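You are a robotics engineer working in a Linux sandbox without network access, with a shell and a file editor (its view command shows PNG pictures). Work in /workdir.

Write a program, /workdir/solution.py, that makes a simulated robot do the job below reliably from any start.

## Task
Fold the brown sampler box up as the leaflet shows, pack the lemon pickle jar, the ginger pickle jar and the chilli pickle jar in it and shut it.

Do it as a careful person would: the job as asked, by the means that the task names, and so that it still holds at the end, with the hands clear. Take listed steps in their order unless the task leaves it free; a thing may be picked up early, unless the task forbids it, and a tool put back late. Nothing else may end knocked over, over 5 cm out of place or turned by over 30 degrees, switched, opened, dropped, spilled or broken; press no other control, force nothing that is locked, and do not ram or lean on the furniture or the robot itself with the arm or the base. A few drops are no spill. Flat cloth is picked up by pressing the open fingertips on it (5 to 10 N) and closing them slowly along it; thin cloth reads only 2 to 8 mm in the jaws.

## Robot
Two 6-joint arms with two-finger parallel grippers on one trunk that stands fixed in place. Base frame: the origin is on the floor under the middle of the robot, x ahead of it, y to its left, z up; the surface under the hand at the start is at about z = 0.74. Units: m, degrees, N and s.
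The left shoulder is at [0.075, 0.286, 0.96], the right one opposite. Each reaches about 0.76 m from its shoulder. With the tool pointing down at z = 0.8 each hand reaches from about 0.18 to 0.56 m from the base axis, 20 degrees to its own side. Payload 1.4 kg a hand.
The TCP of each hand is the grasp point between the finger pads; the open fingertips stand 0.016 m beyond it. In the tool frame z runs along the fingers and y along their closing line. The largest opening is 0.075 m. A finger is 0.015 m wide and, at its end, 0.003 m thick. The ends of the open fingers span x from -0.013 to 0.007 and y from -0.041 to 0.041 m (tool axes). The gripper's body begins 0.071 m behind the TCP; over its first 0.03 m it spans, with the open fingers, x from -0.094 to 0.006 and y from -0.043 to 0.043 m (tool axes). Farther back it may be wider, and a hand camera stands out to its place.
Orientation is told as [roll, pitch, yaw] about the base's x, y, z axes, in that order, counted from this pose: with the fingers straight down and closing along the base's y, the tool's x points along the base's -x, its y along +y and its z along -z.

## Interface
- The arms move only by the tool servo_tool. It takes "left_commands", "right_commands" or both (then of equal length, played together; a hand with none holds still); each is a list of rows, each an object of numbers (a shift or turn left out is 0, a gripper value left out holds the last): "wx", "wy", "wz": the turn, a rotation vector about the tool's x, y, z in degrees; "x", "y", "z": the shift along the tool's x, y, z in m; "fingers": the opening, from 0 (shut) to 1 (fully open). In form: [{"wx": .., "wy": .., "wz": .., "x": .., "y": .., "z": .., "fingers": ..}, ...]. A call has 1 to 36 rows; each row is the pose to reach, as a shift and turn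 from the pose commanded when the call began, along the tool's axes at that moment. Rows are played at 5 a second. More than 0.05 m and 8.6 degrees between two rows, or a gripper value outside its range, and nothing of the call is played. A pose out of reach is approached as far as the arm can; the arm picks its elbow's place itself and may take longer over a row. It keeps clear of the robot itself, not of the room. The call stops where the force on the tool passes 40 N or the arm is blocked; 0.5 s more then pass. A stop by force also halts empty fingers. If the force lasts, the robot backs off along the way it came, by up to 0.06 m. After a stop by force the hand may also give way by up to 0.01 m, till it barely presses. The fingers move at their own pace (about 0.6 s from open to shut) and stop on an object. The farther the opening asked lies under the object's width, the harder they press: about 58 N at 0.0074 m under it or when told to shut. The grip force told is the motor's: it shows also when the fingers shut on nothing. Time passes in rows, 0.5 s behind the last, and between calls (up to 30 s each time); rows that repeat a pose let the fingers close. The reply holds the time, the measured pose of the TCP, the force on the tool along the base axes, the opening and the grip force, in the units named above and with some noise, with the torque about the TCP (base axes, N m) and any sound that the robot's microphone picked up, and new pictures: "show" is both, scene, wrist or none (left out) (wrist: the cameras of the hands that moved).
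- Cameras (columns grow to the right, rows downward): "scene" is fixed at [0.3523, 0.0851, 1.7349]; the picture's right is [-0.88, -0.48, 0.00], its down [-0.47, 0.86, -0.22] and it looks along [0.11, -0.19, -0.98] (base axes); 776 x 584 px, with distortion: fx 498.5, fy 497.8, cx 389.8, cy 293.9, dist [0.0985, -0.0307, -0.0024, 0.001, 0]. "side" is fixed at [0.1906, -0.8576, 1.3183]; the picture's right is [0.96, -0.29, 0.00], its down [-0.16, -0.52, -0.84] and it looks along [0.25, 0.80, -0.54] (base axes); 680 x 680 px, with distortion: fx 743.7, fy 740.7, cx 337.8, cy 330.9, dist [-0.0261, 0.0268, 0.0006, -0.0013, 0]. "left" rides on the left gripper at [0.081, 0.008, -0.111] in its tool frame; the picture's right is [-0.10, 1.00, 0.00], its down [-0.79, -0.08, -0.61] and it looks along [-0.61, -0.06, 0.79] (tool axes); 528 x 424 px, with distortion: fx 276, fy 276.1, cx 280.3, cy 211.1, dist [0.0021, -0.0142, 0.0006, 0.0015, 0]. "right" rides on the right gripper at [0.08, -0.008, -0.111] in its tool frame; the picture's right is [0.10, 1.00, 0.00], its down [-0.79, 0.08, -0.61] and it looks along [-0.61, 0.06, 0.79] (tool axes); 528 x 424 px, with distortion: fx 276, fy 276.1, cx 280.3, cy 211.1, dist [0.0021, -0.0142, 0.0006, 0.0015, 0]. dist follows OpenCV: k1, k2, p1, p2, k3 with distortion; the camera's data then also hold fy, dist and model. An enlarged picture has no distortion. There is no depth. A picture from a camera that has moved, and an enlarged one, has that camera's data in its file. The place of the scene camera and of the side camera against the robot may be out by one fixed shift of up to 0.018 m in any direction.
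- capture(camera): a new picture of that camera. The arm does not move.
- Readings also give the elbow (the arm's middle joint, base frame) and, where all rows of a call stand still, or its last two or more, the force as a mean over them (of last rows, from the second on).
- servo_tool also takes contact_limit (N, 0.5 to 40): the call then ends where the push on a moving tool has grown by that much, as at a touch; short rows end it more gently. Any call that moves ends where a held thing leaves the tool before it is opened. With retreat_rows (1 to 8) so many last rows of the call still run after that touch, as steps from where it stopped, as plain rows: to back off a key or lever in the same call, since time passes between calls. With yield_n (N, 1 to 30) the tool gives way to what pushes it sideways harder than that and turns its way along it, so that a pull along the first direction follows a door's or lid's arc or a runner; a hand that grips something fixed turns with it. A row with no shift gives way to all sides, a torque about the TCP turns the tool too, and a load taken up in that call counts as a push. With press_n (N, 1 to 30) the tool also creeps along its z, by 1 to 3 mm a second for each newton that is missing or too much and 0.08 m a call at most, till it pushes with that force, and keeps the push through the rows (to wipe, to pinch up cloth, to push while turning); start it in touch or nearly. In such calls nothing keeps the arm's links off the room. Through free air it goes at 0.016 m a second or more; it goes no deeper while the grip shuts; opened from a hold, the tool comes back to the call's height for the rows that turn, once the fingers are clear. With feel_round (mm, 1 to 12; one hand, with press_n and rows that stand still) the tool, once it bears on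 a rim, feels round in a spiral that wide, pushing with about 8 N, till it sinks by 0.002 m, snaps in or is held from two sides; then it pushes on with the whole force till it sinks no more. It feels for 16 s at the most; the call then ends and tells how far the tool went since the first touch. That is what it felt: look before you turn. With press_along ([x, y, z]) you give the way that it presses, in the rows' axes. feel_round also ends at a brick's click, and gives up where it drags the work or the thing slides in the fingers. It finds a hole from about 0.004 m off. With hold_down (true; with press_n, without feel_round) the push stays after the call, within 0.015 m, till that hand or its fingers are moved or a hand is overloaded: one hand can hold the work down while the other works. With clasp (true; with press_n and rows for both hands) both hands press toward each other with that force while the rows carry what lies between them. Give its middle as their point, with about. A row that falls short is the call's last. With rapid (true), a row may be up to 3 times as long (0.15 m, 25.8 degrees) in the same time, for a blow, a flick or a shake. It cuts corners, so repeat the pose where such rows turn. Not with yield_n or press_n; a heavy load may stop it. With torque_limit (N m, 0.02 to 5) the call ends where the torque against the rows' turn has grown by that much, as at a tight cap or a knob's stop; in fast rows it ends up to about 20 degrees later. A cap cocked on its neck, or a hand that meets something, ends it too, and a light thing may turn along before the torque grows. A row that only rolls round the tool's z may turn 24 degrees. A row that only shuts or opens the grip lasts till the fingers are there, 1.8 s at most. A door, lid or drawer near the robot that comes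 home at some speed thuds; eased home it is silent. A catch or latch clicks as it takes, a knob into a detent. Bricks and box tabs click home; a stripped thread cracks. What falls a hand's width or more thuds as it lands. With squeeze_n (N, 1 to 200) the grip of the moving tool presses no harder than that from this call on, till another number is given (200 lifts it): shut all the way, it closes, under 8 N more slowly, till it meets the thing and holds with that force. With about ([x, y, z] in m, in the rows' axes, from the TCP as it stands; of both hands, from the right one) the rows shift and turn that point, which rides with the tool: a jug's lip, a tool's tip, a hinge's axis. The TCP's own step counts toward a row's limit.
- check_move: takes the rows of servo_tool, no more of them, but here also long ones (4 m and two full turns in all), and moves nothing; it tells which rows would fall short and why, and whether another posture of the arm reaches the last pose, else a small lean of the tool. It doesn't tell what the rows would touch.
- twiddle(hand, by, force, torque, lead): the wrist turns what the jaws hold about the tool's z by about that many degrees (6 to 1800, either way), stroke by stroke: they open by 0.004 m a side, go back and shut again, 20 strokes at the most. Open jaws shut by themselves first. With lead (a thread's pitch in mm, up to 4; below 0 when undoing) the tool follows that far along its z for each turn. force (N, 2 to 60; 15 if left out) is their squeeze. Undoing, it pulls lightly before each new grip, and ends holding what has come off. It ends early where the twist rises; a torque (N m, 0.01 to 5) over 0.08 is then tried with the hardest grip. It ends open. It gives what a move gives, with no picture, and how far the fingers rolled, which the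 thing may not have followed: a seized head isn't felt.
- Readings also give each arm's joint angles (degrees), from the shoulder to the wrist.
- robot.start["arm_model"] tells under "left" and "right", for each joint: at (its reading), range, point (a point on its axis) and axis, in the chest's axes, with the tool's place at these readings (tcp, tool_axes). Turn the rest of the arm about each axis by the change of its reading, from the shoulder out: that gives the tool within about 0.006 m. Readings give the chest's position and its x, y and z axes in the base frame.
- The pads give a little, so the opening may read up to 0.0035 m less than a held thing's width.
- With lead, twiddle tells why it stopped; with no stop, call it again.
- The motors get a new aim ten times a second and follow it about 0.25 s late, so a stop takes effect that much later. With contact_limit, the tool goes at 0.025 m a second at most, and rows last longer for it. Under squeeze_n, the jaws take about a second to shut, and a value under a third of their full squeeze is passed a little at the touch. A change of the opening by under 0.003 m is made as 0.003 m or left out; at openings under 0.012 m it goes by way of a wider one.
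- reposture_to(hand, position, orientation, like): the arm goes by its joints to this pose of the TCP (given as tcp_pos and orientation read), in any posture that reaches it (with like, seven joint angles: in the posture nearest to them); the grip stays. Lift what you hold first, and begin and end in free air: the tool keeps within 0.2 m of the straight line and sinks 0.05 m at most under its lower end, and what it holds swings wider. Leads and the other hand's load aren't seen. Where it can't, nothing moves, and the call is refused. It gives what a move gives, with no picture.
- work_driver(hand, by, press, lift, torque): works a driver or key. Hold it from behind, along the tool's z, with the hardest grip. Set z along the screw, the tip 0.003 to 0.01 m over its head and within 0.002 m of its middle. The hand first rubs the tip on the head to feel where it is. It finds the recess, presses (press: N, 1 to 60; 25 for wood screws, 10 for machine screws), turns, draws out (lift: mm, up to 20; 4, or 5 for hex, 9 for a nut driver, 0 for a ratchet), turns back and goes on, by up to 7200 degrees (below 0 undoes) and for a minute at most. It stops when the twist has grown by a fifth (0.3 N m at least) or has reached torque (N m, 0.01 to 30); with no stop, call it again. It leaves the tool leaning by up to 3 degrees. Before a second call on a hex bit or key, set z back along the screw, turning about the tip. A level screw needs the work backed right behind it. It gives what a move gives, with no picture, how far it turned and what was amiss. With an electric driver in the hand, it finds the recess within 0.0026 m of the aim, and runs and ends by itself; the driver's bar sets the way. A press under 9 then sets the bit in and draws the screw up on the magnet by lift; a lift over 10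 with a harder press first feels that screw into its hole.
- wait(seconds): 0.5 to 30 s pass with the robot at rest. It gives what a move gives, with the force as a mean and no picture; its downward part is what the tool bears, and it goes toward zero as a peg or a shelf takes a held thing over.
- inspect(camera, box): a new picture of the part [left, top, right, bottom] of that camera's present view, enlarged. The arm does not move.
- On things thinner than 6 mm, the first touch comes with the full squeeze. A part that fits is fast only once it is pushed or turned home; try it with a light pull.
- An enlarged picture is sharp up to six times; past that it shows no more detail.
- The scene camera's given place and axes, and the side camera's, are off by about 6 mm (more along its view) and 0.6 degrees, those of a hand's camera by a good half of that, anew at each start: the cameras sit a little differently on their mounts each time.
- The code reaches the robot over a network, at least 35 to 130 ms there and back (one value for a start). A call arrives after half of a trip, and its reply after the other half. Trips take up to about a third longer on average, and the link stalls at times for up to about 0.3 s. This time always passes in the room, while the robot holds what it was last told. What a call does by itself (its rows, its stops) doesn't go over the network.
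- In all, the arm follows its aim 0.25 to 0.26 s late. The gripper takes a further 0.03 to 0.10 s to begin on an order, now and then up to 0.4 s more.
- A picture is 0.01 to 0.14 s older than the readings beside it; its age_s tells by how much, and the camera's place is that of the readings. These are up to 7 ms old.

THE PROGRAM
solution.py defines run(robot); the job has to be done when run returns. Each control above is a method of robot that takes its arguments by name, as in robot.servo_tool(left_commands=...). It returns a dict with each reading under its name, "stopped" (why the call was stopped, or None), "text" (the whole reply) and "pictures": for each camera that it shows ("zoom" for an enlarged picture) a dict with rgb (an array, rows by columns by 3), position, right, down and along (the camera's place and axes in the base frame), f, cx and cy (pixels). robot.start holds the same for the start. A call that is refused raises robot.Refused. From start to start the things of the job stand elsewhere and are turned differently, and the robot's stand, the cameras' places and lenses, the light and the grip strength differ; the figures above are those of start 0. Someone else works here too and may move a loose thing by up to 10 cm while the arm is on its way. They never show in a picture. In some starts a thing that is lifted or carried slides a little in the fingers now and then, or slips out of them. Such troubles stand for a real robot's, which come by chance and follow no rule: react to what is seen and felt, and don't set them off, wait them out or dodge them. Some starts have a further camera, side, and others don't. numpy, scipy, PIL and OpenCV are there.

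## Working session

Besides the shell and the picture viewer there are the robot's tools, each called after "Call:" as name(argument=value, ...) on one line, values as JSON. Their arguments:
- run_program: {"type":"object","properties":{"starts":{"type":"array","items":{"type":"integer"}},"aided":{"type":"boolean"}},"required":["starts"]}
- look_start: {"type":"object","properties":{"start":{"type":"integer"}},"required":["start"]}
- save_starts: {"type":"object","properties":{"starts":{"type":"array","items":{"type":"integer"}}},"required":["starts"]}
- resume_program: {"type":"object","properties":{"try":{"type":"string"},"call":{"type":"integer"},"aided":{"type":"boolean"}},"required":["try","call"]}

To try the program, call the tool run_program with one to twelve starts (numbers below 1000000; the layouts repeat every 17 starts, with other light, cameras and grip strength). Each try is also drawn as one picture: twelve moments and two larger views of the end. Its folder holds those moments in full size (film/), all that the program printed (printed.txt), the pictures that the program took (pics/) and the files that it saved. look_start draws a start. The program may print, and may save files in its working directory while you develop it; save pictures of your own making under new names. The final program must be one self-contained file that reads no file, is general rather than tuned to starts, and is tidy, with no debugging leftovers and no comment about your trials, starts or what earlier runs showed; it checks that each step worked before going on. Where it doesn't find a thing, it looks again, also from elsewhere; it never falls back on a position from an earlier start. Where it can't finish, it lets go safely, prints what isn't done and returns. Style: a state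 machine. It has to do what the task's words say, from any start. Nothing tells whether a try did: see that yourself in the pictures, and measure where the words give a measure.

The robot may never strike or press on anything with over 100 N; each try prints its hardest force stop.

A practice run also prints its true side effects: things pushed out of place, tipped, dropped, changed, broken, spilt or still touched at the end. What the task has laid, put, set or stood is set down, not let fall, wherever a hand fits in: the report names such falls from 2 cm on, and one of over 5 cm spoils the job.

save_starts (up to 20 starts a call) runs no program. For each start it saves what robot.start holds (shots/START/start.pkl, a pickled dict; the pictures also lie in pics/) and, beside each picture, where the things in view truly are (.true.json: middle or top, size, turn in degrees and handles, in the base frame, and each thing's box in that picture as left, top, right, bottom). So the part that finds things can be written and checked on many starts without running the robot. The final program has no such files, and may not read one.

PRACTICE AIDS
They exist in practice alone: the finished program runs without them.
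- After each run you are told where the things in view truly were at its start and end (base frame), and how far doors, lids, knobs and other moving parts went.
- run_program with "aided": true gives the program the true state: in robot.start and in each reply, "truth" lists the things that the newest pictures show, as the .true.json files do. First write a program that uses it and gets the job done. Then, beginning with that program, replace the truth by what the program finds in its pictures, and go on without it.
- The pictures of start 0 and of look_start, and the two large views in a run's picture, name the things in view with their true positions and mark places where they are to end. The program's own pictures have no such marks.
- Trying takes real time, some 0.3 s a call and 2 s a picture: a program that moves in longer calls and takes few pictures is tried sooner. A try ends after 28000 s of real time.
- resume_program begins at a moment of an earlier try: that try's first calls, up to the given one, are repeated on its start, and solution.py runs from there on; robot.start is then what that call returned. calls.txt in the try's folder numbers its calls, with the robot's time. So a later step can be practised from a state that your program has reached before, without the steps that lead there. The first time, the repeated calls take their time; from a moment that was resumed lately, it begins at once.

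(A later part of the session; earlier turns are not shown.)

```bash
cd /workdir && cat src/m4_hands.py
```

```text
# ---------------------------------------------------------------- moves and looks that all steps share

REST = {'left': Aim(np.array([0.27, 0.27, 0.95]), facing(0)), 'right': Aim(np.array([0.27, -0.42, 0.95]), facing(0))}

# Grips on a jar, each reaching farther than the last: the hand's pitch, and how far the fingertips pass the jar's middle.
GRIPS = ((22, 3), (30, 5), (38, 7), (45, 8), (50, 8), (55, 8), (59, 7), (59, 3))

# How a jar is moved: by which hand, in which grip, and how far the hand is swung round at the jar and at its new place.
Move = collections.namedtuple('Move', 'hand grip swing place last_swing')


def raised(aim, millimetres, opening=None):
    return Aim(aim.tip + UP * millimetres / 1000, aim.R, aim.opening if opening is None else opening)


def withdrawn(aim, millimetres, opening=None):
    return Aim(aim.tip - aim.R[:, 2] * millimetres / 1000, aim.R, aim.opening if opening is None else opening)


class Hands:
    """What the two hands can do with the box, and what they know of it."""

    def __init__(self, robot):
        self.tracker = Tracker()
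        self.rig = Rig(robot, self.tracker)
        self.arms = self.rig.arms
        self.found, self.done, self.pinching, self.failures = set(), set(), set(), collections.Counter()
        self.depth, self.pinch_radius, self.stowed, self.tipped = 0.70, 20, {}, None

    def go(self, hand, aims, **options):
        self.rig.move({hand: aims}, **options)

    def planner(self, hand, opening, without=None, load=0):
        return Planner(self.rig, hand, [self.tracker.jar(jar) for jar in LIDS if jar in self.found - {without}], self.depth, opening, load)

    def travel(self, hand, goal):
        """Goes to an aim by a way that keeps clear of everything."""
        arm = self.arms[hand]
        q, margin, _ = arm.solve(goal)
        require(margin > -3, 'a pose is out of reach')
        opening = arm.width if goal.opening is None else goal.opening
        postures, cut = self.planner(hand, max(opening, arm.width)).route(q)
        require(cut < 0.15, f'the {hand} hand finds no free way')
        aims = [arm.true_pose(q, *arm.chain.forward(q)[:2])._replace(opening=goal.opening) for q in postures[:-1]]
        self.go(hand, aims + [goal], squeeze_n=200)
        self.rig.settle(hand)

    def resting(self, hand):
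        return np.linalg.norm(self.arms[hand].pose.tip - REST[hand].tip) < 0.04

    def rest(self, hand):
        if not self.resting(hand):
            self.travel(hand, REST[hand])

    def rest_both(self):
        for hand in HANDS:
            self.rest(hand)

    def view(self, camera):
        return self.rig.view(camera, self.tracker.box.point((-60, 0, 30)))

    def search(self, headings):
        """Finds the box anew in the fixed camera's picture."""
        view, tracker = self.rig.view('scene'), self.tracker
        before, found = tracker.state, []
        for place in spot_box(view.picture, tracker.eye(view), tracker.surface(), tracker.box.origin, headings):
            tracker.put(*place, 10)
            found.append(self.explain([view], 0))
            tracker.state = before
        state = max(found, key=lambda fit: fit[0])[2]
        require(state, 'the box is not to be seen')
        tracker.state = state

    def explain(self, views, slide, guesses=({},), spread=0):
        """The best fit to these views, if the box has slid by about this much: score, support and state."""
        tracker, before, best = self.tracker, self.tracker.state, (0, 0, None)
        for guess in guesses:
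            tracker.loosen(slide)
            for crease, angle in guess.items():
                tracker.expect(crease, angle, spread)
            fits = [fit for view in views if (fit := tracker.observe(view))]
            score = sum(fit['score'] for fit in fits)
            if score > best[0]:
                best = score, min(fit['quality'] for fit in fits), tracker.state
            tracker.state = before
        return best

    def locate(self, *cameras, guesses=({},), spread=9):
        """Looks at the box with these cameras, and searches for it if they do not show it where it was.
        Of several guesses at the angles of its creases, the one that leads to the best fit is taken."""
        views = [self.view(camera) for camera in cameras]
        score, quality, state = self.explain(views, 0, guesses, spread)
        if quality < 0.66:
            slid = self.explain(views, 15, guesses, spread)
            if slid[0] > 1.3 * score + 0.5 and slid[1] > 0.6:
                state = slid[2]
        if state is None:
            if 'scene' not in cameras:
                return self.locate('scene', *cameras, guesses=guesses, spread=spread)
            self.search(self.tracker.heading + np.arange(-40, 41, 5))
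            state = self.explain(views, 0, guesses, spread)[2]
        self.tracker.state = state or self.tracker.state
        for jar, place in self.stowed.items():
            self.tracker.put_jar(jar, self.tracker.box.point(place), 4)
        if 'scene' in cameras and self.slope() < 85:
            self.notice_moved_jars(views[cameras.index('scene')])

    def slope(self):
        return self.tracker.angle('back') + self.tracker.angle('lid')

    def measure(self, crease, angles, *cameras):
        """The angle of a crease that has been worked and should now be near one of these angles."""
        self.locate(*cameras, guesses=[{crease: angle} for angle in angles])
        return self.tracker.angle(crease)

    def approach(self, hand, goal, *cameras):
        """Goes to goal() and looks, until that place holds still."""
        for _ in range(3):
            aim = goal()
            self.travel(hand, aim)
            self.locate(*cameras, hand)
            if np.linalg.norm(goal().tip - aim.tip) < 0.015:
                return
        raise Trouble('the box does not stay where it was seen')

    def pinch(self, hand, aim, thinnest, thickest, what):
        self.go(hand, [aim._replace(opening=0)] * 4, squeeze_n=200)
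        if self.arms[hand].grip < 30:
            self.go(hand, [Aim(opening=0)])
        require(thinnest < self.arms[hand].width < thickest, f'{what} is not in the jaws')

    def hold_down(self, hand, u, v, pitch):
        """Pins the blank to the table with the shut fingertips."""
        def aim():
            tip = self.tracker.box.point((u, v, 3))
            return Aim(tip, facing(self.arms[hand].radial(tip), pitch), 0)

        self.approach(hand, lambda: raised(aim(), 60))
        self.go(hand, [raised(aim(), z) for z in (25, 12, 6, 2)] + [aim()._replace(force=-UP * n) for n in (4, 8, 8)])
        level = raised(aim(), (self.arms[hand].pose.tip - aim().tip)[2] * 1000)
        self.go(hand, [level._replace(force=-UP * n) for n in (12, 18)])

    def lift_off(self, hand):
        self.go(hand, [raised(self.arms[hand].pose, z) for z in (10, 70)])

    def side(self, s, u=0):
        return self.tracker.box.crease((u, s * 81.5, HALF), (0, s, 0), (-1, 0, 0))

    def front(self, v=0):
        return self.tracker.box.crease((86.5, v, HALF), (1, 0, 0), ALONG)

    def on_far_wall(self, angle, opening, radius=20, force=None):
        return self.side(-1, -42).astride(angle, opening, radius, 24, force)

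    def press_far_wall(self, angle, newtons):
        """Keeps the pinched far wall at an angle and the tray pressed on the table."""
        self.go('right', [self.on_far_wall(angle, 0, self.pinch_radius, -UP * min(newtons, 7))] * 2, pace=0.3)
        if newtons > 7:
            self.pinch_radius = np.linalg.norm(self.side(-1).local(self.arms['right'].pose.tip)[::2])
            self.go('right', [self.on_far_wall(angle, 0, self.pinch_radius, -UP * newtons)])
        self.tracker.expect('far wall', angle, 2)

    def on_roll(self, v, z, opening, pitch, lean=90):
        return self.front(v).jaws((-3.5, 0, z - HALF), lean, opening, pitch)

    def take_far_wall(self):
        if 'right' not in self.pinching:
            self.approach('right', lambda: self.on_far_wall(self.tracker.angle('far wall'), 40, 90))
            aim = self.on_far_wall(self.tracker.angle('far wall'), 40)
            self.go('right', [aim])
            self.pinch('right', aim, 1, 4.5, 'the far wall')
            self.pinching.add('right')
            self.pinch_radius = np.linalg.norm(self.side(-1).local(self.arms['right'].pose.tip)[::2])

    def take_front_wall(self):
        if 'left' not in self.pinching:
            self.approach('left', lambda: self.on_roll(10, 85, 40, 35))
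            self.go('left', [self.on_roll(10, 12, 40, 35)])
            self.pinch('left', self.on_roll(10, 12, 0, 35), 7.5, 12, 'the front wall')
            self.pinching.add('left')

    def let_go(self, hand):
        """Opens the jaws off the wall that they pinch and draws them back."""
        if hand in self.pinching:
            pose = self.arms[hand].pose._replace(opening=28)
            self.go(hand, [pose] * 3 + [withdrawn(pose, 25), raised(withdrawn(pose, 25), 50)], squeeze_n=200)
            self.pinching.discard(hand)
            self.tracker.loosen(2)

    def grip_on_box(self, hand):
        """A function that gives the hand's aim for a frame of the box that it holds."""
        box, grip = self.tracker.box, self.arms[hand].pose
        return lambda to: Aim(to.point(box.local(grip.tip)), to.axes @ box.axes.T @ grip.R)

    def way_to(self, place):
        return np.linspace((*self.tracker.box.origin[:2], self.tracker.heading), place, 7)

    def swept(self, *places):
        """The points of the table that the box passes over on its way to these places, with room to fold and to hold it."""
        u, v, _ = self.tracker.outline.cloud.T
        needed = self.tracker.outline.cloud[(u < 135) & (np.abs(v) < 105) | ('front wall' not in self.done)]
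        return cKDTree(np.vstack([lying(*at).point(needed)[:, :2] for place in places for at in self.way_to(place)]))

    def carry(self, hand, place):
        """Slides the box, which the hand has pinched, to another place and presses it flat there."""
        for tolerance in (5, 9):
            if self.misplaced(place, tolerance):
                require(not self.jars_near(self.swept(place), 0.02), 'a jar stands in the way')
                aim_for = self.grip_on_box(hand)
                aims = [raised(aim_for(lying(*at)), 2) for at in self.way_to(place)]
                self.go(hand, aims + [raised(aims[-1], -2)._replace(force=-UP * n) for n in (0, 5, 8, 8, 3)], pace=0.5)
                self.tracker.put(*place, 4)
                self.locate('scene', hand)

    def misplaced(self, place, tolerance):
        return np.abs((self.way_to(place)[0] - place) / (0.001, 0.001, 0.4)).max() > tolerance

    # ---- jars

    def jars_near(self, points, distance):
        return [jar for jar in LIDS if jar not in self.done and points.query(self.tracker.jar(jar)[:2])[0] < distance]

    def notice_moved_jars(self, view):
        for jar in self.found - self.done:
            seen = spot_lid(view.picture, self.tracker.eye(view), jar)
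            if seen and seen[1] > 0.7 and np.linalg.norm((seen[0] - self.tracker.jar(jar))[:2]) > 0.025:
                self.tracker.put_jar(jar, seen[0], 10)

    def see_jars(self, camera):
        view = self.rig.view(camera)
        self.tracker.observe(view)
        seen = {jar for jar in LIDS if self.tracker.sight(view, jar)}
        self.found |= seen
        return seen

    def look_out(self, hand, place):
        """Brings the hand's camera to where it has this place in view, and tells the jars that it sees."""
        arm = self.arms[hand]
        azimuth, distance = arm.radial(place), np.linalg.norm((place - arm.chain.points[0])[:2])
        tip = place + UP * 0.11 - rot(UP, azimuth)[:, 0] * max(distance - 0.57, 0.01)
        self.travel(hand, Aim(tip, facing(azimuth, np.clip((distance - 0.38) * 160, 10, 30)), 75))
        return self.see_jars(hand)

    def find_jars(self, wanted):
        missing = set(wanted) - self.see_jars('scene')
        for hand, x, y in (('left', 0.55, 0.1), ('right', 0.58, -0.08), ('left', 0.42, -0.05), ('right', 0.4, -0.3)):
            if missing:
                missing -= self.look_out(hand, np.array([x, y, TABLE]))
                self.rest(hand)
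        require(not missing, 'not to be seen: the jar of ' + ' and '.join(sorted(missing)))
        self.depth = max([self.depth] + [self.tracker.jar(jar)[:2].sum() + 0.035 for jar in wanted])

    def jar_aim(self, hand, place, grip, swing, opening=68):
        """The fingertips astride a jar; the flatter the hand, the higher, so that its camera clears the table."""
        (c, s), azimuth = cs(grip[0]), self.arms[hand].radial(place) + swing
        height = np.clip(23 + 90 * s - 138 * c, 11, 34)
        return Aim(place + rot(UP, azimuth) @ (grip[1], 0, height) / 1000, facing(azimuth, grip[0]), opening)

    def grasps(self, jar):
        """Ways to take a jar, the best first: merit, hand, grip and swing."""
        place, options = self.tracker.jar(jar), []
        for hand in HANDS:
            planner = self.planner(hand, 68, jar)
            for (rank, grip), swing in itertools.product(enumerate(GRIPS), (0, 25, -25)):
                aim = self.jar_aim(hand, place, grip, swing)
                room = planner.rate([self.above(aim), aim], ignore=('table', 'arm'))
                if room > -5:
                    options.append((min(room, 12) - 2.2 * rank - 0.1 * abs(swing) + 3 * (hand == 'left'), hand, grip, swing))
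        return sorted(options, reverse=True)

    @staticmethod
    def above(aim):
        return raised(withdrawn(aim, 30), 55 - 30 * -aim.R[2, 2])

    def plan_move(self, jar, targets):
        """The best way to bring a jar to one of the targets (places, with the hand's azimuth there or None)."""
        for _, hand, grip, swing in self.grasps(jar):
            planner = self.planner(hand, 56, jar)
            for place, azimuth in targets:
                if np.linalg.norm((place - self.arms[hand].chain.points[0])[:2]) < 0.51 + grip[0] / 250:
                    for to in (0, 25, -25) if azimuth is None else (azimuth - self.arms[hand].radial(place),):
                        aim = self.jar_aim(hand, place, grip, to)
                        if planner.rate([aim, raised(aim, 66)], ignore=('table', 'wall', 'arm')) > 0:
                            return Move(hand, grip, swing, place, to)
        return None

    def look_at_jar(self, hand, jar):
        """Looks at a jar with the hand that is to move it; tells whether it stands where it was seen before."""
        place = self.tracker.jar(jar)
        self.rest(HANDS[1 - HANDS.index(hand)])
        require(jar in self.look_out(hand, place), f'the {jar} jar is not where it was seen')
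        return np.linalg.norm(self.tracker.jar(jar) - place) < 0.02

    def pick(self, jar, move):
        """Grips a jar as planned; tells whether it did, which it does not if the jar turns out to stand elsewhere."""
        hand = move.hand
        if not self.look_at_jar(hand, jar):
            return False
        place = self.tracker.jar(jar)
        self.travel(hand, self.above(self.jar_aim(hand, place, move.grip, move.swing, 75)))
        self.see_jars(hand)
        if np.linalg.norm(self.tracker.jar(jar) - place) > 0.015:
            return False
        aim = self.jar_aim(hand, self.tracker.jar(jar), move.grip, move.swing)
        self.go(hand, [self.above(aim), withdrawn(aim, 15), aim], pace=0.5)
        self.pinch(hand, aim, 38, 47, f'the {jar} jar')
        return True

    def set_down(self, jar, move, pocket=None):
        """Carries a gripped jar upright, no higher than it must, and stands it at the planned place or in a pocket of the box."""
        def between(k, height):
            swing = move.swing + (move.last_swing - move.swing) * k
            return raised(self.jar_aim(hand, begin + (move.place - begin) * k, move.grip, swing, 0), height)

        hand, begin, shares = move.hand, self.tracker.jar(jar), np.linspace(0, 1, 12)
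        planner = self.planner(hand, 46, jar, 0.024)
        height = next((h for h in (18, 52) if planner.rate([between(k, h) for k in shares], ignore=('table', 'wall')) > 6), 70)
        self.go(hand, [between(k, height) for k in shares[[0, 0, 3, 5, 8, 11]]], pace=0.6, holding=True)
        if pocket:
            self.tracker.loosen(1)
            self.locate('scene', hand)
            move = move._replace(place=self.tracker.box.point(pocket))
        self.go(hand, [between(1, z) for z in (height, height, 12, 5, 1, -1, -1)], pace=0.6, holding=True)
        require(self.arms[hand].width > 38, f'the {jar} jar slipped out of the jaws')
        self.tracker.put_jar(jar, move.place, 4)
        aim = between(1, 0)._replace(opening=54)
        self.go(hand, [aim] * 3 + [raised(aim, 25), raised(withdrawn(aim, 15), 70)])
        self.see_jars(hand)

    def nudging(self, hand, jar, beyond, pushed):
        """The shut fingers on their side, at arm's length, with their straight edge against a jar that they have pushed this far."""
        shoulder, place, side = self.arms[hand].chain.points[0], self.tracker.jar(jar), 1 if hand == 'right' else -1
        distance = np.linalg.norm((place - shoulder)[:2])
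        axes = rot(UP, self.arms[hand].radial(place) + side * (pushed - 28) / 1000 / distance / RAD)
        tip = np.r_[shoulder[:2], TABLE + 0.021] + axes[:, 0] * (distance + beyond / 1000)
        return Aim(tip, frame(axes @ way(-19), axes[:, 1] * side), 0)

    def nudge_jar(self, jar):
        """Pushes a jar that is too far off for a grip sideways, towards the other arm."""
        ways = []
        for hand in HANDS:
            self.look_at_jar(hand, jar)
        for hand, beyond, far in itertools.product(HANDS, range(14, -9, -2), (60, 40)):
            room = self.planner(hand, 0, jar).rate([self.nudging(hand, jar, beyond, pushed) for pushed in (-18, 20, far)], ignore=('table', 'arm'))
            if room > 0:
                ways.append((min(room, 15) / 2 + beyond + far / 10, hand, beyond, far))
        require(ways, f'the {jar} jar is out of reach')
        _, hand, beyond, far = max(ways)
        aims = [self.nudging(hand, jar, beyond, pushed) for pushed in [-18] * 2 + steps(-18, far, 4) + [far - 16] * 2]
        self.rest(HANDS[1 - HANDS.index(hand)])
        self.travel(hand, raised(aims[0], 45))
        self.go(hand, [raised(aims[0], 15)] + aims + [raised(aims[-1], 45)], pace=0.5)
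        self.tracker.put_jar(jar, aims[-3].tip + aims[-3].R[:, 0] * 0.028, 15)

    def shift_jar(self, jar, keep_clear):
        """Stands a jar at the nearest free place within easy reach that keeps clear of these points."""
        if not self.grasps(jar):
            return self.nudge_jar(jar)
        begin, others = self.tracker.jar(jar), [self.tracker.jar(other) for other in LIDS if other != jar]
        spots = [np.array([(a + b) / 2, (a - b) / 2, TABLE]) for a in np.arange(self.depth, 0.5, -0.02) for b in np.arange(0.33, 0.68, 0.02)]
        spots = [spot for spot in spots if keep_clear.query(spot[:2])[0] > 0.038 and np.linalg.norm(spot - others, axis=1).min() > 0.052
                 and min(np.linalg.norm((spot - arm.chain.points[0])[:2]) for arm in self.arms.values()) < 0.645]
        spots.sort(key=lambda spot: np.linalg.norm(spot - begin) + 8 * max(0.075 - np.linalg.norm(spot - others, axis=1).min(), 0))
        move = self.plan_move(jar, [(spot, None) for spot in spots[:30]])
        require(move, f'there is no way to move the {jar} jar')
        if self.pick(jar, move):
            self.set_down(jar, move)
```

```bash
cd /workdir && sed -n 1,330p src/m5_job.py
```

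```text
# ---------------------------------------------------------------- the job

# Where the box is worked on (x, y, heading), so that both arms reach the part in hand.
CLAW_PLACE = (0.395, -0.12, 46)
EAR_PLACE = (0.402, -0.05, 55)
FRONT_EAR_PLACE = (0.385, -0.04, 55)
ROLL_PLACE = (0.335, -0.125, 53)
TIP_PLACE = (0.41, -0.03, 48)
LID_PLACE = (0.415, -0.03, 60)
WING_PLACE = (0.418, -0.02, 51)
SHUT_PLACE = (0.396, -0.028, 75)

# The steps of the job in their order: the state that begins each, and what it gets done.
STEPS = (('side_walls', ('far wall', 'near wall')), ('back_ears', ('near back ear', 'far back ear')),
         ('front_ears', ('near front ear', 'far front ear')), ('roll_front', ('front wall',)), ('back_wall', ('back wall',)),
         ('crease_lid', ('lid crease',)), ('wings', ('near wing', 'far wing')), ('flap', ('flap',)), ('pack', tuple(LIDS)),
         ('lower_lid', ('flap in the tray',)), ('press_lid', ('shut lid',)))

# The least angles at which the creases have to stay for the later steps.
LEAST = {'near back ear': 84, 'far back ear': 84, 'near front ear': 62, 'far front ear': 70, 'near wing': 86, 'far wing': 86, 'flap': 52}

TABLE_EDGE = 0.3
POCKETS = ((-30, -42, 3), (26, -12, 3), (-30, 16, 3))


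class Job(Hands):
    """The state machine: each state does one step, checks it and names the next state."""

    def survey(self):
        self.rest_both()
        self.search(np.arange(-180, 180, 5))
        self.see_jars('scene')
        for hand, views in (('right', ((40, 0, 35), (20, 20, -35))), ('left', ((60, 20, 35), (90, 30, -35)))):
            for u, v, lean in views:
                tip = self.tracker.box.point((u, v, 130))
                tip[:2] = np.clip(tip[:2], (0.34, -0.07), (0.42, 0.05))
                R = facing(self.arms[hand].radial(tip), 15) @ rot([1, 0, 0], lean * 0.6) @ rot(UP, lean)
                self.travel(hand, Aim(tip, R, 75))
                self.see_jars(hand)
            self.rest(hand)
        return self.clear_table

    def clear_table(self):
        """Moves those jars aside that stand where the box is going to be worked on."""
        places = (SHUT_PLACE,) if 'flap' in self.done else (TIP_PLACE, LID_PLACE, WING_PLACE, SHUT_PLACE) if 'front wall' in self.done \
            else (CLAW_PLACE, EAR_PLACE, ROLL_PLACE)
        if loose := [jar for jar in LIDS if jar not in self.done]:
            self.find_jars(loose)
            swept = self.swept(*places)
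            if in_the_way := self.jars_near(swept, 0.031):
                for jar in sorted(in_the_way, key=lambda jar: -self.tracker.jar(jar)[:2].sum()):
                    self.shift_jar(jar, swept)
                self.rest_both()
                return self.clear_table
        return self.next_step()

    def next_step(self):
        return next(getattr(self, state) for state, parts in STEPS if not self.done.issuperset(parts))

    # ---- side walls

    def side_walls(self):
        """Chooses a wall that is still to be raised, and the place on it where the right hand has most room."""
        todo = [s for s in (-1, 1) if SIDES[s] + ' wall' not in self.done]
        if not todo:
            return self.next_step()
        if todo == [1]:
            self.place_tray(CLAW_PLACE)
        planner, options = self.planner('right', 74), []
        for top, u, s in itertools.product((145, 135), (0, -25, 25, -50, 50), todo):
            crease = self.side(s, u)
            aims = [crease.finger(np.array([-14, 0, z]), 87, 74) for z in (60, 0)] + [self.clawing(crease, np.zeros(3), top + 3, 45, 27)]
            x, y, _ = crease.point((60, 0, 0))
            room = min(25, planner.rate(aims, ignore=('table', 'card')), (x - y - TABLE_EDGE) * 707)
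            options.append((room - (145 - top) + self.tracker.angle(SIDES[s] + ' wall'), s, u, top))
        room, *self.hook = max(options, key=lambda option: option[0])
        if room < 0 and len(todo) == 2 or room < -30 and todo == [-1]:
            return self.pull_blank
        require(room > -30, 'the side wall is out of reach')
        return self.claw_wall

    def pull_blank(self):
        """Draws the flat blank closer, with both fingertips on the table behind its far edge or its front edge."""
        def behind(pitch, gap, z, newtons=0):
            tip = self.tracker.box.point(np.add(edge, np.multiply(outward, gap)) + UP * z)
            return Aim(tip, facing(bearing(self.tracker.box.axes @ outward), pitch), 75, -UP * newtons)

        offset = self.tracker.box.local(lying(*EAR_PLACE).origin)
        edge, outward = min((((-72, -131, 0), (0, -1, 0)), ((192.6, 0, 0), (1, 0, 0))), key=lambda option: offset @ option[1])
        stroke = np.clip(-offset @ outward, 30, 130)
        ways = [(hand, pitch) for pitch in (10, 20, 30, 40) for hand in ('right', 'left') if self.planner(hand, 75).rate(
            [behind(pitch, 24, 60), behind(pitch, 24, 0), behind(pitch, -stroke, 0)], ignore=('table', 'card', 'leaflet', 'arm')) > 3]
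        require(ways, 'the blank is out of reach')
        hand, pitch = ways[0]
        self.approach(hand, lambda: behind(pitch, 18, 60), 'scene')
        self.go(hand, [behind(pitch, 18, z) for z in (25, 12, 6, 2)] + [behind(pitch, 18, 1, 4)] * 2)
        level = self.tracker.box.local(self.arms[hand].pose.tip)[2]
        self.go(hand, [behind(pitch, gap, level, 3) for gap in steps(18, 6 - stroke, 6)] + [behind(pitch, 10 - stroke, z) for z in (level, 15, 70)])
        self.tracker.put(*self.tracker.box.point(np.multiply(outward, -stroke))[:2], self.tracker.heading, 12)
        self.locate('scene', hand)
        self.rest(hand)
        return self.clear_table

    @staticmethod
    def clawing(crease, tip, lean, gap, newtons):
        """The jaws shut on a wall's width, the inner finger pressed into the crease; less so, once the wall has risen."""
        k = ramp(lean, 105, 140)
        return crease.finger(tip, lean, gap, gap - 8, force=-way(90 + 14 * k) * newtons * (1 - 0.2 * k))

    def over_wall(self, x, z, gap, newtons=0, pitch=0):
        """The jaws upright across the chosen side wall, told by the inner fingertip."""
        return self.side(*self.hook[:2]).finger(np.array([x, 0, z]), 86.5, gap, pitch=pitch, force=-UP * newtons)._replace(at=None)

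    def claw_wall(self):
        """One finger stands in the crease, the other hooks the wall's edge, and the hand leans inward.
        The wall keeps half of that bend, so that it takes a few strokes."""
        def inner_tip():
            return crease.local(arm.pose.tip) - way(86.5 - 90) * arm.width / 2

        (s, u, top), arm = self.hook, self.arms['right']
        wall = SIDES[s] + ' wall'
        self.approach('right', lambda: self.over_wall(-14, 45, 73.5), *(['scene'] if self.tracker.angle(wall) < 15 else []))
        crease, angle = self.side(s, u), self.tracker.angle(wall)
        if angle > 36:
            return self.pinch_wall
        self.go('right', [self.over_wall(-14, z, 73.5) for z in (25, 12, 6, 3)] + [self.over_wall(-14, 2, 73.5, n) for n in (5, 10, 10)])
        level = inner_tip()[2]
        newtons, span = 27 - 5 * ramp(angle, 5, 25) - self.failures['claw_wall'], 49.5 * cs(angle)[0]
        self.go('right', [self.over_wall(-10, level, 61.5, 12)] + [self.over_wall(-3, level, 49.5, n) for n in (12, 12, newtons, newtons)])
        self.tracker.loosen(2, **{wall: 15})
        self.go('right', [Aim(opening=gap) for gap in steps(49.5, span - 10, 3.5) + [span - 10] for _ in range(3)], squeeze_n=24)
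        width, tip = arm.width, inner_tip()
        self.go('right', [self.clawing(crease, tip, lean, width, newtons) for lean in [88.5] + steps(88.5, top, 6) + [top] * 2])
        self.go('right', [crease.finger(tip, top, 57.5, force=-UP * 10)] * 2 + [crease.finger(tip + UP * 5, top, 59.5)]
                + [crease.finger(tip + (-9, 0, 8), lean, 68) for lean in steps(top, 86.5)] + [self.over_wall(-14, 45, 73.5)], squeeze_n=200)
        self.measure(wall, (angle / 2 + 28, angle, 72), 'right')
        return self.claw_wall

    def pinch_wall(self):
        """The jaws rise with the edge of the steep wall while they close, which turns it upright between them."""
        wall = SIDES[self.hook[0]] + ' wall'
        self.go('right', [self.over_wall(*at, pitch=16) for at in ((-14, 20, 73.5), (-14, 7, 73.5), (-8, 6, 55))])
        self.go('right', [self.over_wall(*at, pitch=16) for at in ((-5, 6, 45), (-4, 12, 34), (-3, 16, 24), (-3, 18, 15), (-3, 18, 8))], pace=0.15)
        self.pinch('right', self.side(*self.hook[:2]).astride(88, 0, 16, 16), 1, 4.5, f'the {wall}')
        self.tracker.expect(wall, 86, 3)
        self.tracker.loosen(4)
        self.locate('right')
        self.carry('right', CLAW_PLACE if self.hook[0] < 0 and 'near wall' not in self.done else EAR_PLACE)
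        return self.bend_wall

    def bend_wall(self):
        """Bends the pinched wall far enough inward that it stays up."""
        def astride(angle, opening, radius=16):
            return crease.astride(angle, opening, radius, 16)

        s = self.hook[0]
        wall, crease = SIDES[s] + ' wall', self.side(s, self.tracker.box.local(self.arms['right'].pose.tip)[0])
        self.go('right', [astride(angle, 0) for angle in steps(88, 145)])
        self.rig.wait(15)
        require(self.arms['right'].width > 1, f'the {wall} slipped out of the jaws')
        self.go('right', [astride(angle, 0) for angle in steps(145, 82)] + [astride(82, 30, radius) for radius in (17, 25, 85)])
        self.tracker.loosen(4)
        require(self.measure(wall, (76, 45), 'right', 'scene') > 60, f'the {wall} does not stay up')
        self.done.add(wall)
        return self.side_walls

    # ---- ears

    def back_ears(self):
        self.place_tray(EAR_PLACE)
        self.hold_down('left', 165, 20, 25)
        for s in SIDES:
            self.fold_ear('right', f'{SIDES[s]} back ear', lambda: self.back_ear_aims(s))
        self.lift_off('left')
        return self.front_ears

    def place_tray(self, place):
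        """Brings the tray back to its place, should it have slid away."""
        if self.misplaced(place, 11):
            self.take_far_wall()
            self.carry('right', place)
            self.let_go('right')

    def front_ears(self):
        self.rest('left')
        self.take_far_wall()
        self.carry('right', FRONT_EAR_PLACE)
        self.press_far_wall(84, 12)
        self.fold_ear('left', 'near front ear', self.near_front_ear_aims)
        self.fold_ear('left', 'far front ear', self.far_front_ear_aims)
        self.press_far_wall(84, 0)
        return self.roll_front

    def fold_ear(self, hand, ear, aims):
        if ear not in self.done:
            self.approach(hand, lambda: aims()[0])
            self.go(hand, aims())
            self.tracker.loosen(2, **{ear.split()[0] + ' wall': 6})
            require(self.measure(ear, (LEAST[ear] + 8, 50, 10), *HANDS, 'scene') > LEAST[ear], f'the {ear} does not stay in')
            self.done.add(ear)

    def at_ear(self, s, end, along, inside, height=26, gap=0, lean=86, pitch=0, yaw=0, push=(0, 0)):
        """The inner fingertip, told from the hinge of an ear at the back (end -1) or the front (end 1)."""
        wall, crease, beyond = self.tracker.angle(SIDES[s] + ' wall'), self.side(s, end * 83.2), ALONG * -end
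        inward, (c, n) = way(wall + 90), cs(pitch)
        tip = way(wall) * height + inward * inside + beyond * along
        aim = crease.aim(tip, -way(lean) * c - ALONG * n, rot(np.cross(beyond, inward), yaw) @ ALONG, gap, beyond * push[0] + inward * push[1], tip)
        return aim._replace(tip=aim.tip + aim.R[:, 1] * np.sign(aim.R[:, 1] @ crease.axes[:, 0]) * gap / 2000)

    def back_ear_aims(self, s):
        """One finger sweeps the ear round and squeezes it against the side wall, which the other finger backs.
        The hand leans away from the ear at first, so that it pushes low down and does not tip the wall over."""
        def sweep(angle, height=26):
            c, n = cs(angle)
            return self.at_ear(s, -1, 45 * c + 12 * ramp(angle, 50, 100), np.interp(angle, (70, 150), (45, 40)) * n - 5 * c, height,
                               np.interp(angle, (20, 75, 100, 150), (0, 58, 57, 36)), np.interp(angle, (-20, 15, 30, 80), (82, 67, 67, 86)),
                               np.interp(angle, (20, 80), (10 - 10 * s, 28)), np.interp(angle, (10, 45, 60, 100), (22, 48, 48, 0)), np.array([-n, c]) * 2.5 * ramp(angle, 0, 60))

        def astride(along, inside, gap, pitch=28, height=24):
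            return self.at_ear(s, -1, along, inside, height, gap, pitch=pitch)

        return [sweep(-20, 75), sweep(-20, 45)] + [sweep(angle) for angle in [-20] + steps(-20, 150, 10)] \
            + [astride(-30, 20, 32), astride(-41, 12, 24)] + [astride(-41, 4.5, 6)._replace(opening=0)] * 5 \
            + [astride(-41, 14, 26)] * 2 + [astride(-41, 14, 26, 25, 55), astride(-35, 14, 26, 15, 80)]

    def near_front_ear_aims(self):
        def sweep(angle, height=26):
            c, n = cs(angle)
            inside = 43 * n - 5 * c
            return self.at_ear(1, 1, 44 * c + 8 * ramp(angle, 0, 70), inside, height, max(0, inside + 12), np.interp(angle, (30, 110), (60, 86)),
                               10 - 6 * ramp(angle, 0, 70), 0, np.array([-n, c]) * 2.5 * ramp(angle, 0, 60))

        return [sweep(-20, 75), sweep(-20, 45)] + [sweep(angle) for angle in [-20] + steps(-20, 140, 10) + [140] * 4] \
            + [self.at_ear(1, 1, -27, 30, height, 42, pitch=pitch) for height, pitch in ((26, 4), (50, 8), (75, 14))]

    def far_front_ear_aims(self):
        """The shut fingers draw the ear in and press it against its wall, which the other hand holds."""
        def sweep(angle, height=28):
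            c, n = cs(angle)
            crease = self.front(-84 + 46 * n - 14 * max(c, 0) + 9 * ramp(angle, 100, 150))
            return crease.jaws((46 * c - 3.3, 0, height), 75, 0, np.interp(angle, (0, 90, 140), (32, 26, 33)), np.array([-n, c, 0]) * 3 * ramp(angle, 0, 60))

        return [sweep(-15, 80), sweep(-15, 50)] + [sweep(angle) for angle in [-15] + steps(-15, 165, 10) + [165] * 4 + steps(165, 115)] + [sweep(115, 85)]

    # ---- front wall

    def get_under_front(self):
        """Sets the near wall upright; then the right hand lifts the tray so that the left fingers get under the front wall."""
        def beside(angle, up=0):
            return self.side(1, 45).jaws(way(angle) * 38 + way(angle - 90) * 5 + UP * up, min(angle, 86) / 2 + 40, 0)

        def low(u, z):
            return self.front(25).jaws((u - 86.5, 0, z - HALF), 47, 0, 18)

        self.approach('left', lambda: beside(40, 45))
        self.go('left', [beside(40)] + [beside(angle) for angle in steps(40, 96) + [96] * 3 + steps(96, 55, 3)] + [beside(40), beside(40, 45)])
        self.tracker.expect('near wall', 73, 4)
        self.approach('left', lambda: low(205, 70))
        grip = self.arms['right'].pose
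        self.go('right', [raised(grip, 26)._replace(R=rot(self.tracker.box.axes[:, 1], -6) @ grip.R)], pace=0.25)
        self.go('left', [low(212, 40), low(210, 11), low(168, 9)])
        self.go('right', [raised(grip, 12)], pace=0.3)

    def roll_front(self):
        """One left finger raises the front wall and rolls the inner wall over the ears; the other backs the front wall.
        The inner wall is rocked on the way, which lets an ear that it has caught creep back into its place."""
        def behind(front, roll, closing=0):
            """The inner finger behind the inner wall, with the front wall at one angle and the roll at another."""
            radius = 23 + 10 * max(ramp(front, 55, 90), ramp(roll, 22, 60)) + 8 * ramp(roll, 130, 155)
            tip = way(front) * 49.1 + way(front + roll / 2) * 6.9 + way(front + roll) * radius + way(front + roll - 90) * 3
            lean, gap = np.interp(closing, (90, 135, 158), (60, 85, 91)), np.interp(closing, (90, 135, 158), (60, 41, 28))
            return self.front(25).finger(tip, lean - 13 * ramp(roll, 22, 10), gap * ramp(roll, 22, 72), pitch=16)

        self.take_far_wall()
        self.carry('right', ROLL_PLACE)
        front, roll = self.tracker.angle('front'), min(90, self.tracker.angle('top') + self.tracker.angle('inner'))
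        if front < 20:
            self.get_under_front()
            front, roll = 5, 10
        else:
            entry = behind(front - 8, roll - 12)
            self.travel('left', withdrawn(entry, 60))
            self.go('left', [entry])
        self.press_far_wall(76, 15)
        self.go('left', [behind(a, max(roll, 10 + a * 0.13)) for a in steps(front, 90, 7)])
        self.press_far_wall(88, 15)
        self.go('left', [behind(90, a) for a in steps(max(roll, 22), 90) + [100, 112, 112, 100, 88, 88] * 4])
        self.go('left', [behind(90, a, a) for a in steps(84, 152, 6)])
        for _ in range(3):
            if self.arms['left'].width > 10.8:
                self.go('left', [behind(90, 158, 158)] * 3 + [self.on_roll(25, z, opening, 16, lean) for z, opening, lean in ((10, 18, 90), (11, 10, 88))]
                        + [self.on_roll(25, 12, 0, 16, 87)] * 4)
        require(7.5 < self.arms['left'].width < 11.5, 'the front wall does not roll shut')
        self.pinching.add('left')
        for name, angle in (('front', 90), ('top', 64), ('inner', 116), ('near wall', 89), ('far wall', 89), ('near front ear', 90), ('far front ear', 90)):
            self.tracker.expect(name, angle, 2)
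        self.locate('left')
        self.go('left', [self.on_roll(25, 20, 13, 16)] * 2 + [self.on_roll(42, 20, 13, 35)] + [self.on_roll(42, 20, 0, 35)] * 3)
        for newtons in (8, 12, 18):
            self.go('left', [self.on_roll(42, 20, 0, 35)] * 5, squeeze_n=newtons)
            if self.arms['left'].width < 9.6:
                break
        self.press_far_wall(88, 0)
        self.let_go('right')
        return self.lock_front

    def on_top(self, u, v, z, newtons=0, lean=(0, 0.1)):
        return self.tracker.box.aim((u, v, z), (*lean, -1), (-1, 0, 0), 0, -UP * newtons)

    def lock_front(self):
        """The left hand keeps the roll together while the right fingertips press its tabs into the slots."""
        def on_top(z, newtons=0):
            return self.on_top(81.5, -48, z, newtons)

        self.approach('right', lambda: on_top(85))
        self.rig.heard = ''
        self.go('right', [on_top(z) for z in (66, 60, 56)] + [on_top(53, n) for n in (4, 8, 12)])
        for newtons in (18, 23, 27, 29, 31, 31, 33, 33):
            if 'click' not in self.rig.heard:
                self.go('right', [on_top(52, newtons - 2), on_top(52, newtons)])
                self.rig.wait(2)
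        self.go('right', [on_top(55), on_top(100)])
        require('click' in self.rig.heard, 'the tabs did not click into their slots')
        self.done.add('front wall')
        for name, angle in (('front', 89.5), ('top', 77), ('inner', 102), ('near wall', 89), ('far wall', 89), ('near front ear', 90), ('far front ear', 90)):
            self.tracker.lock(name, angle)
        self.rest('right')
        self.let_go('left')
        return self.back_wall
```

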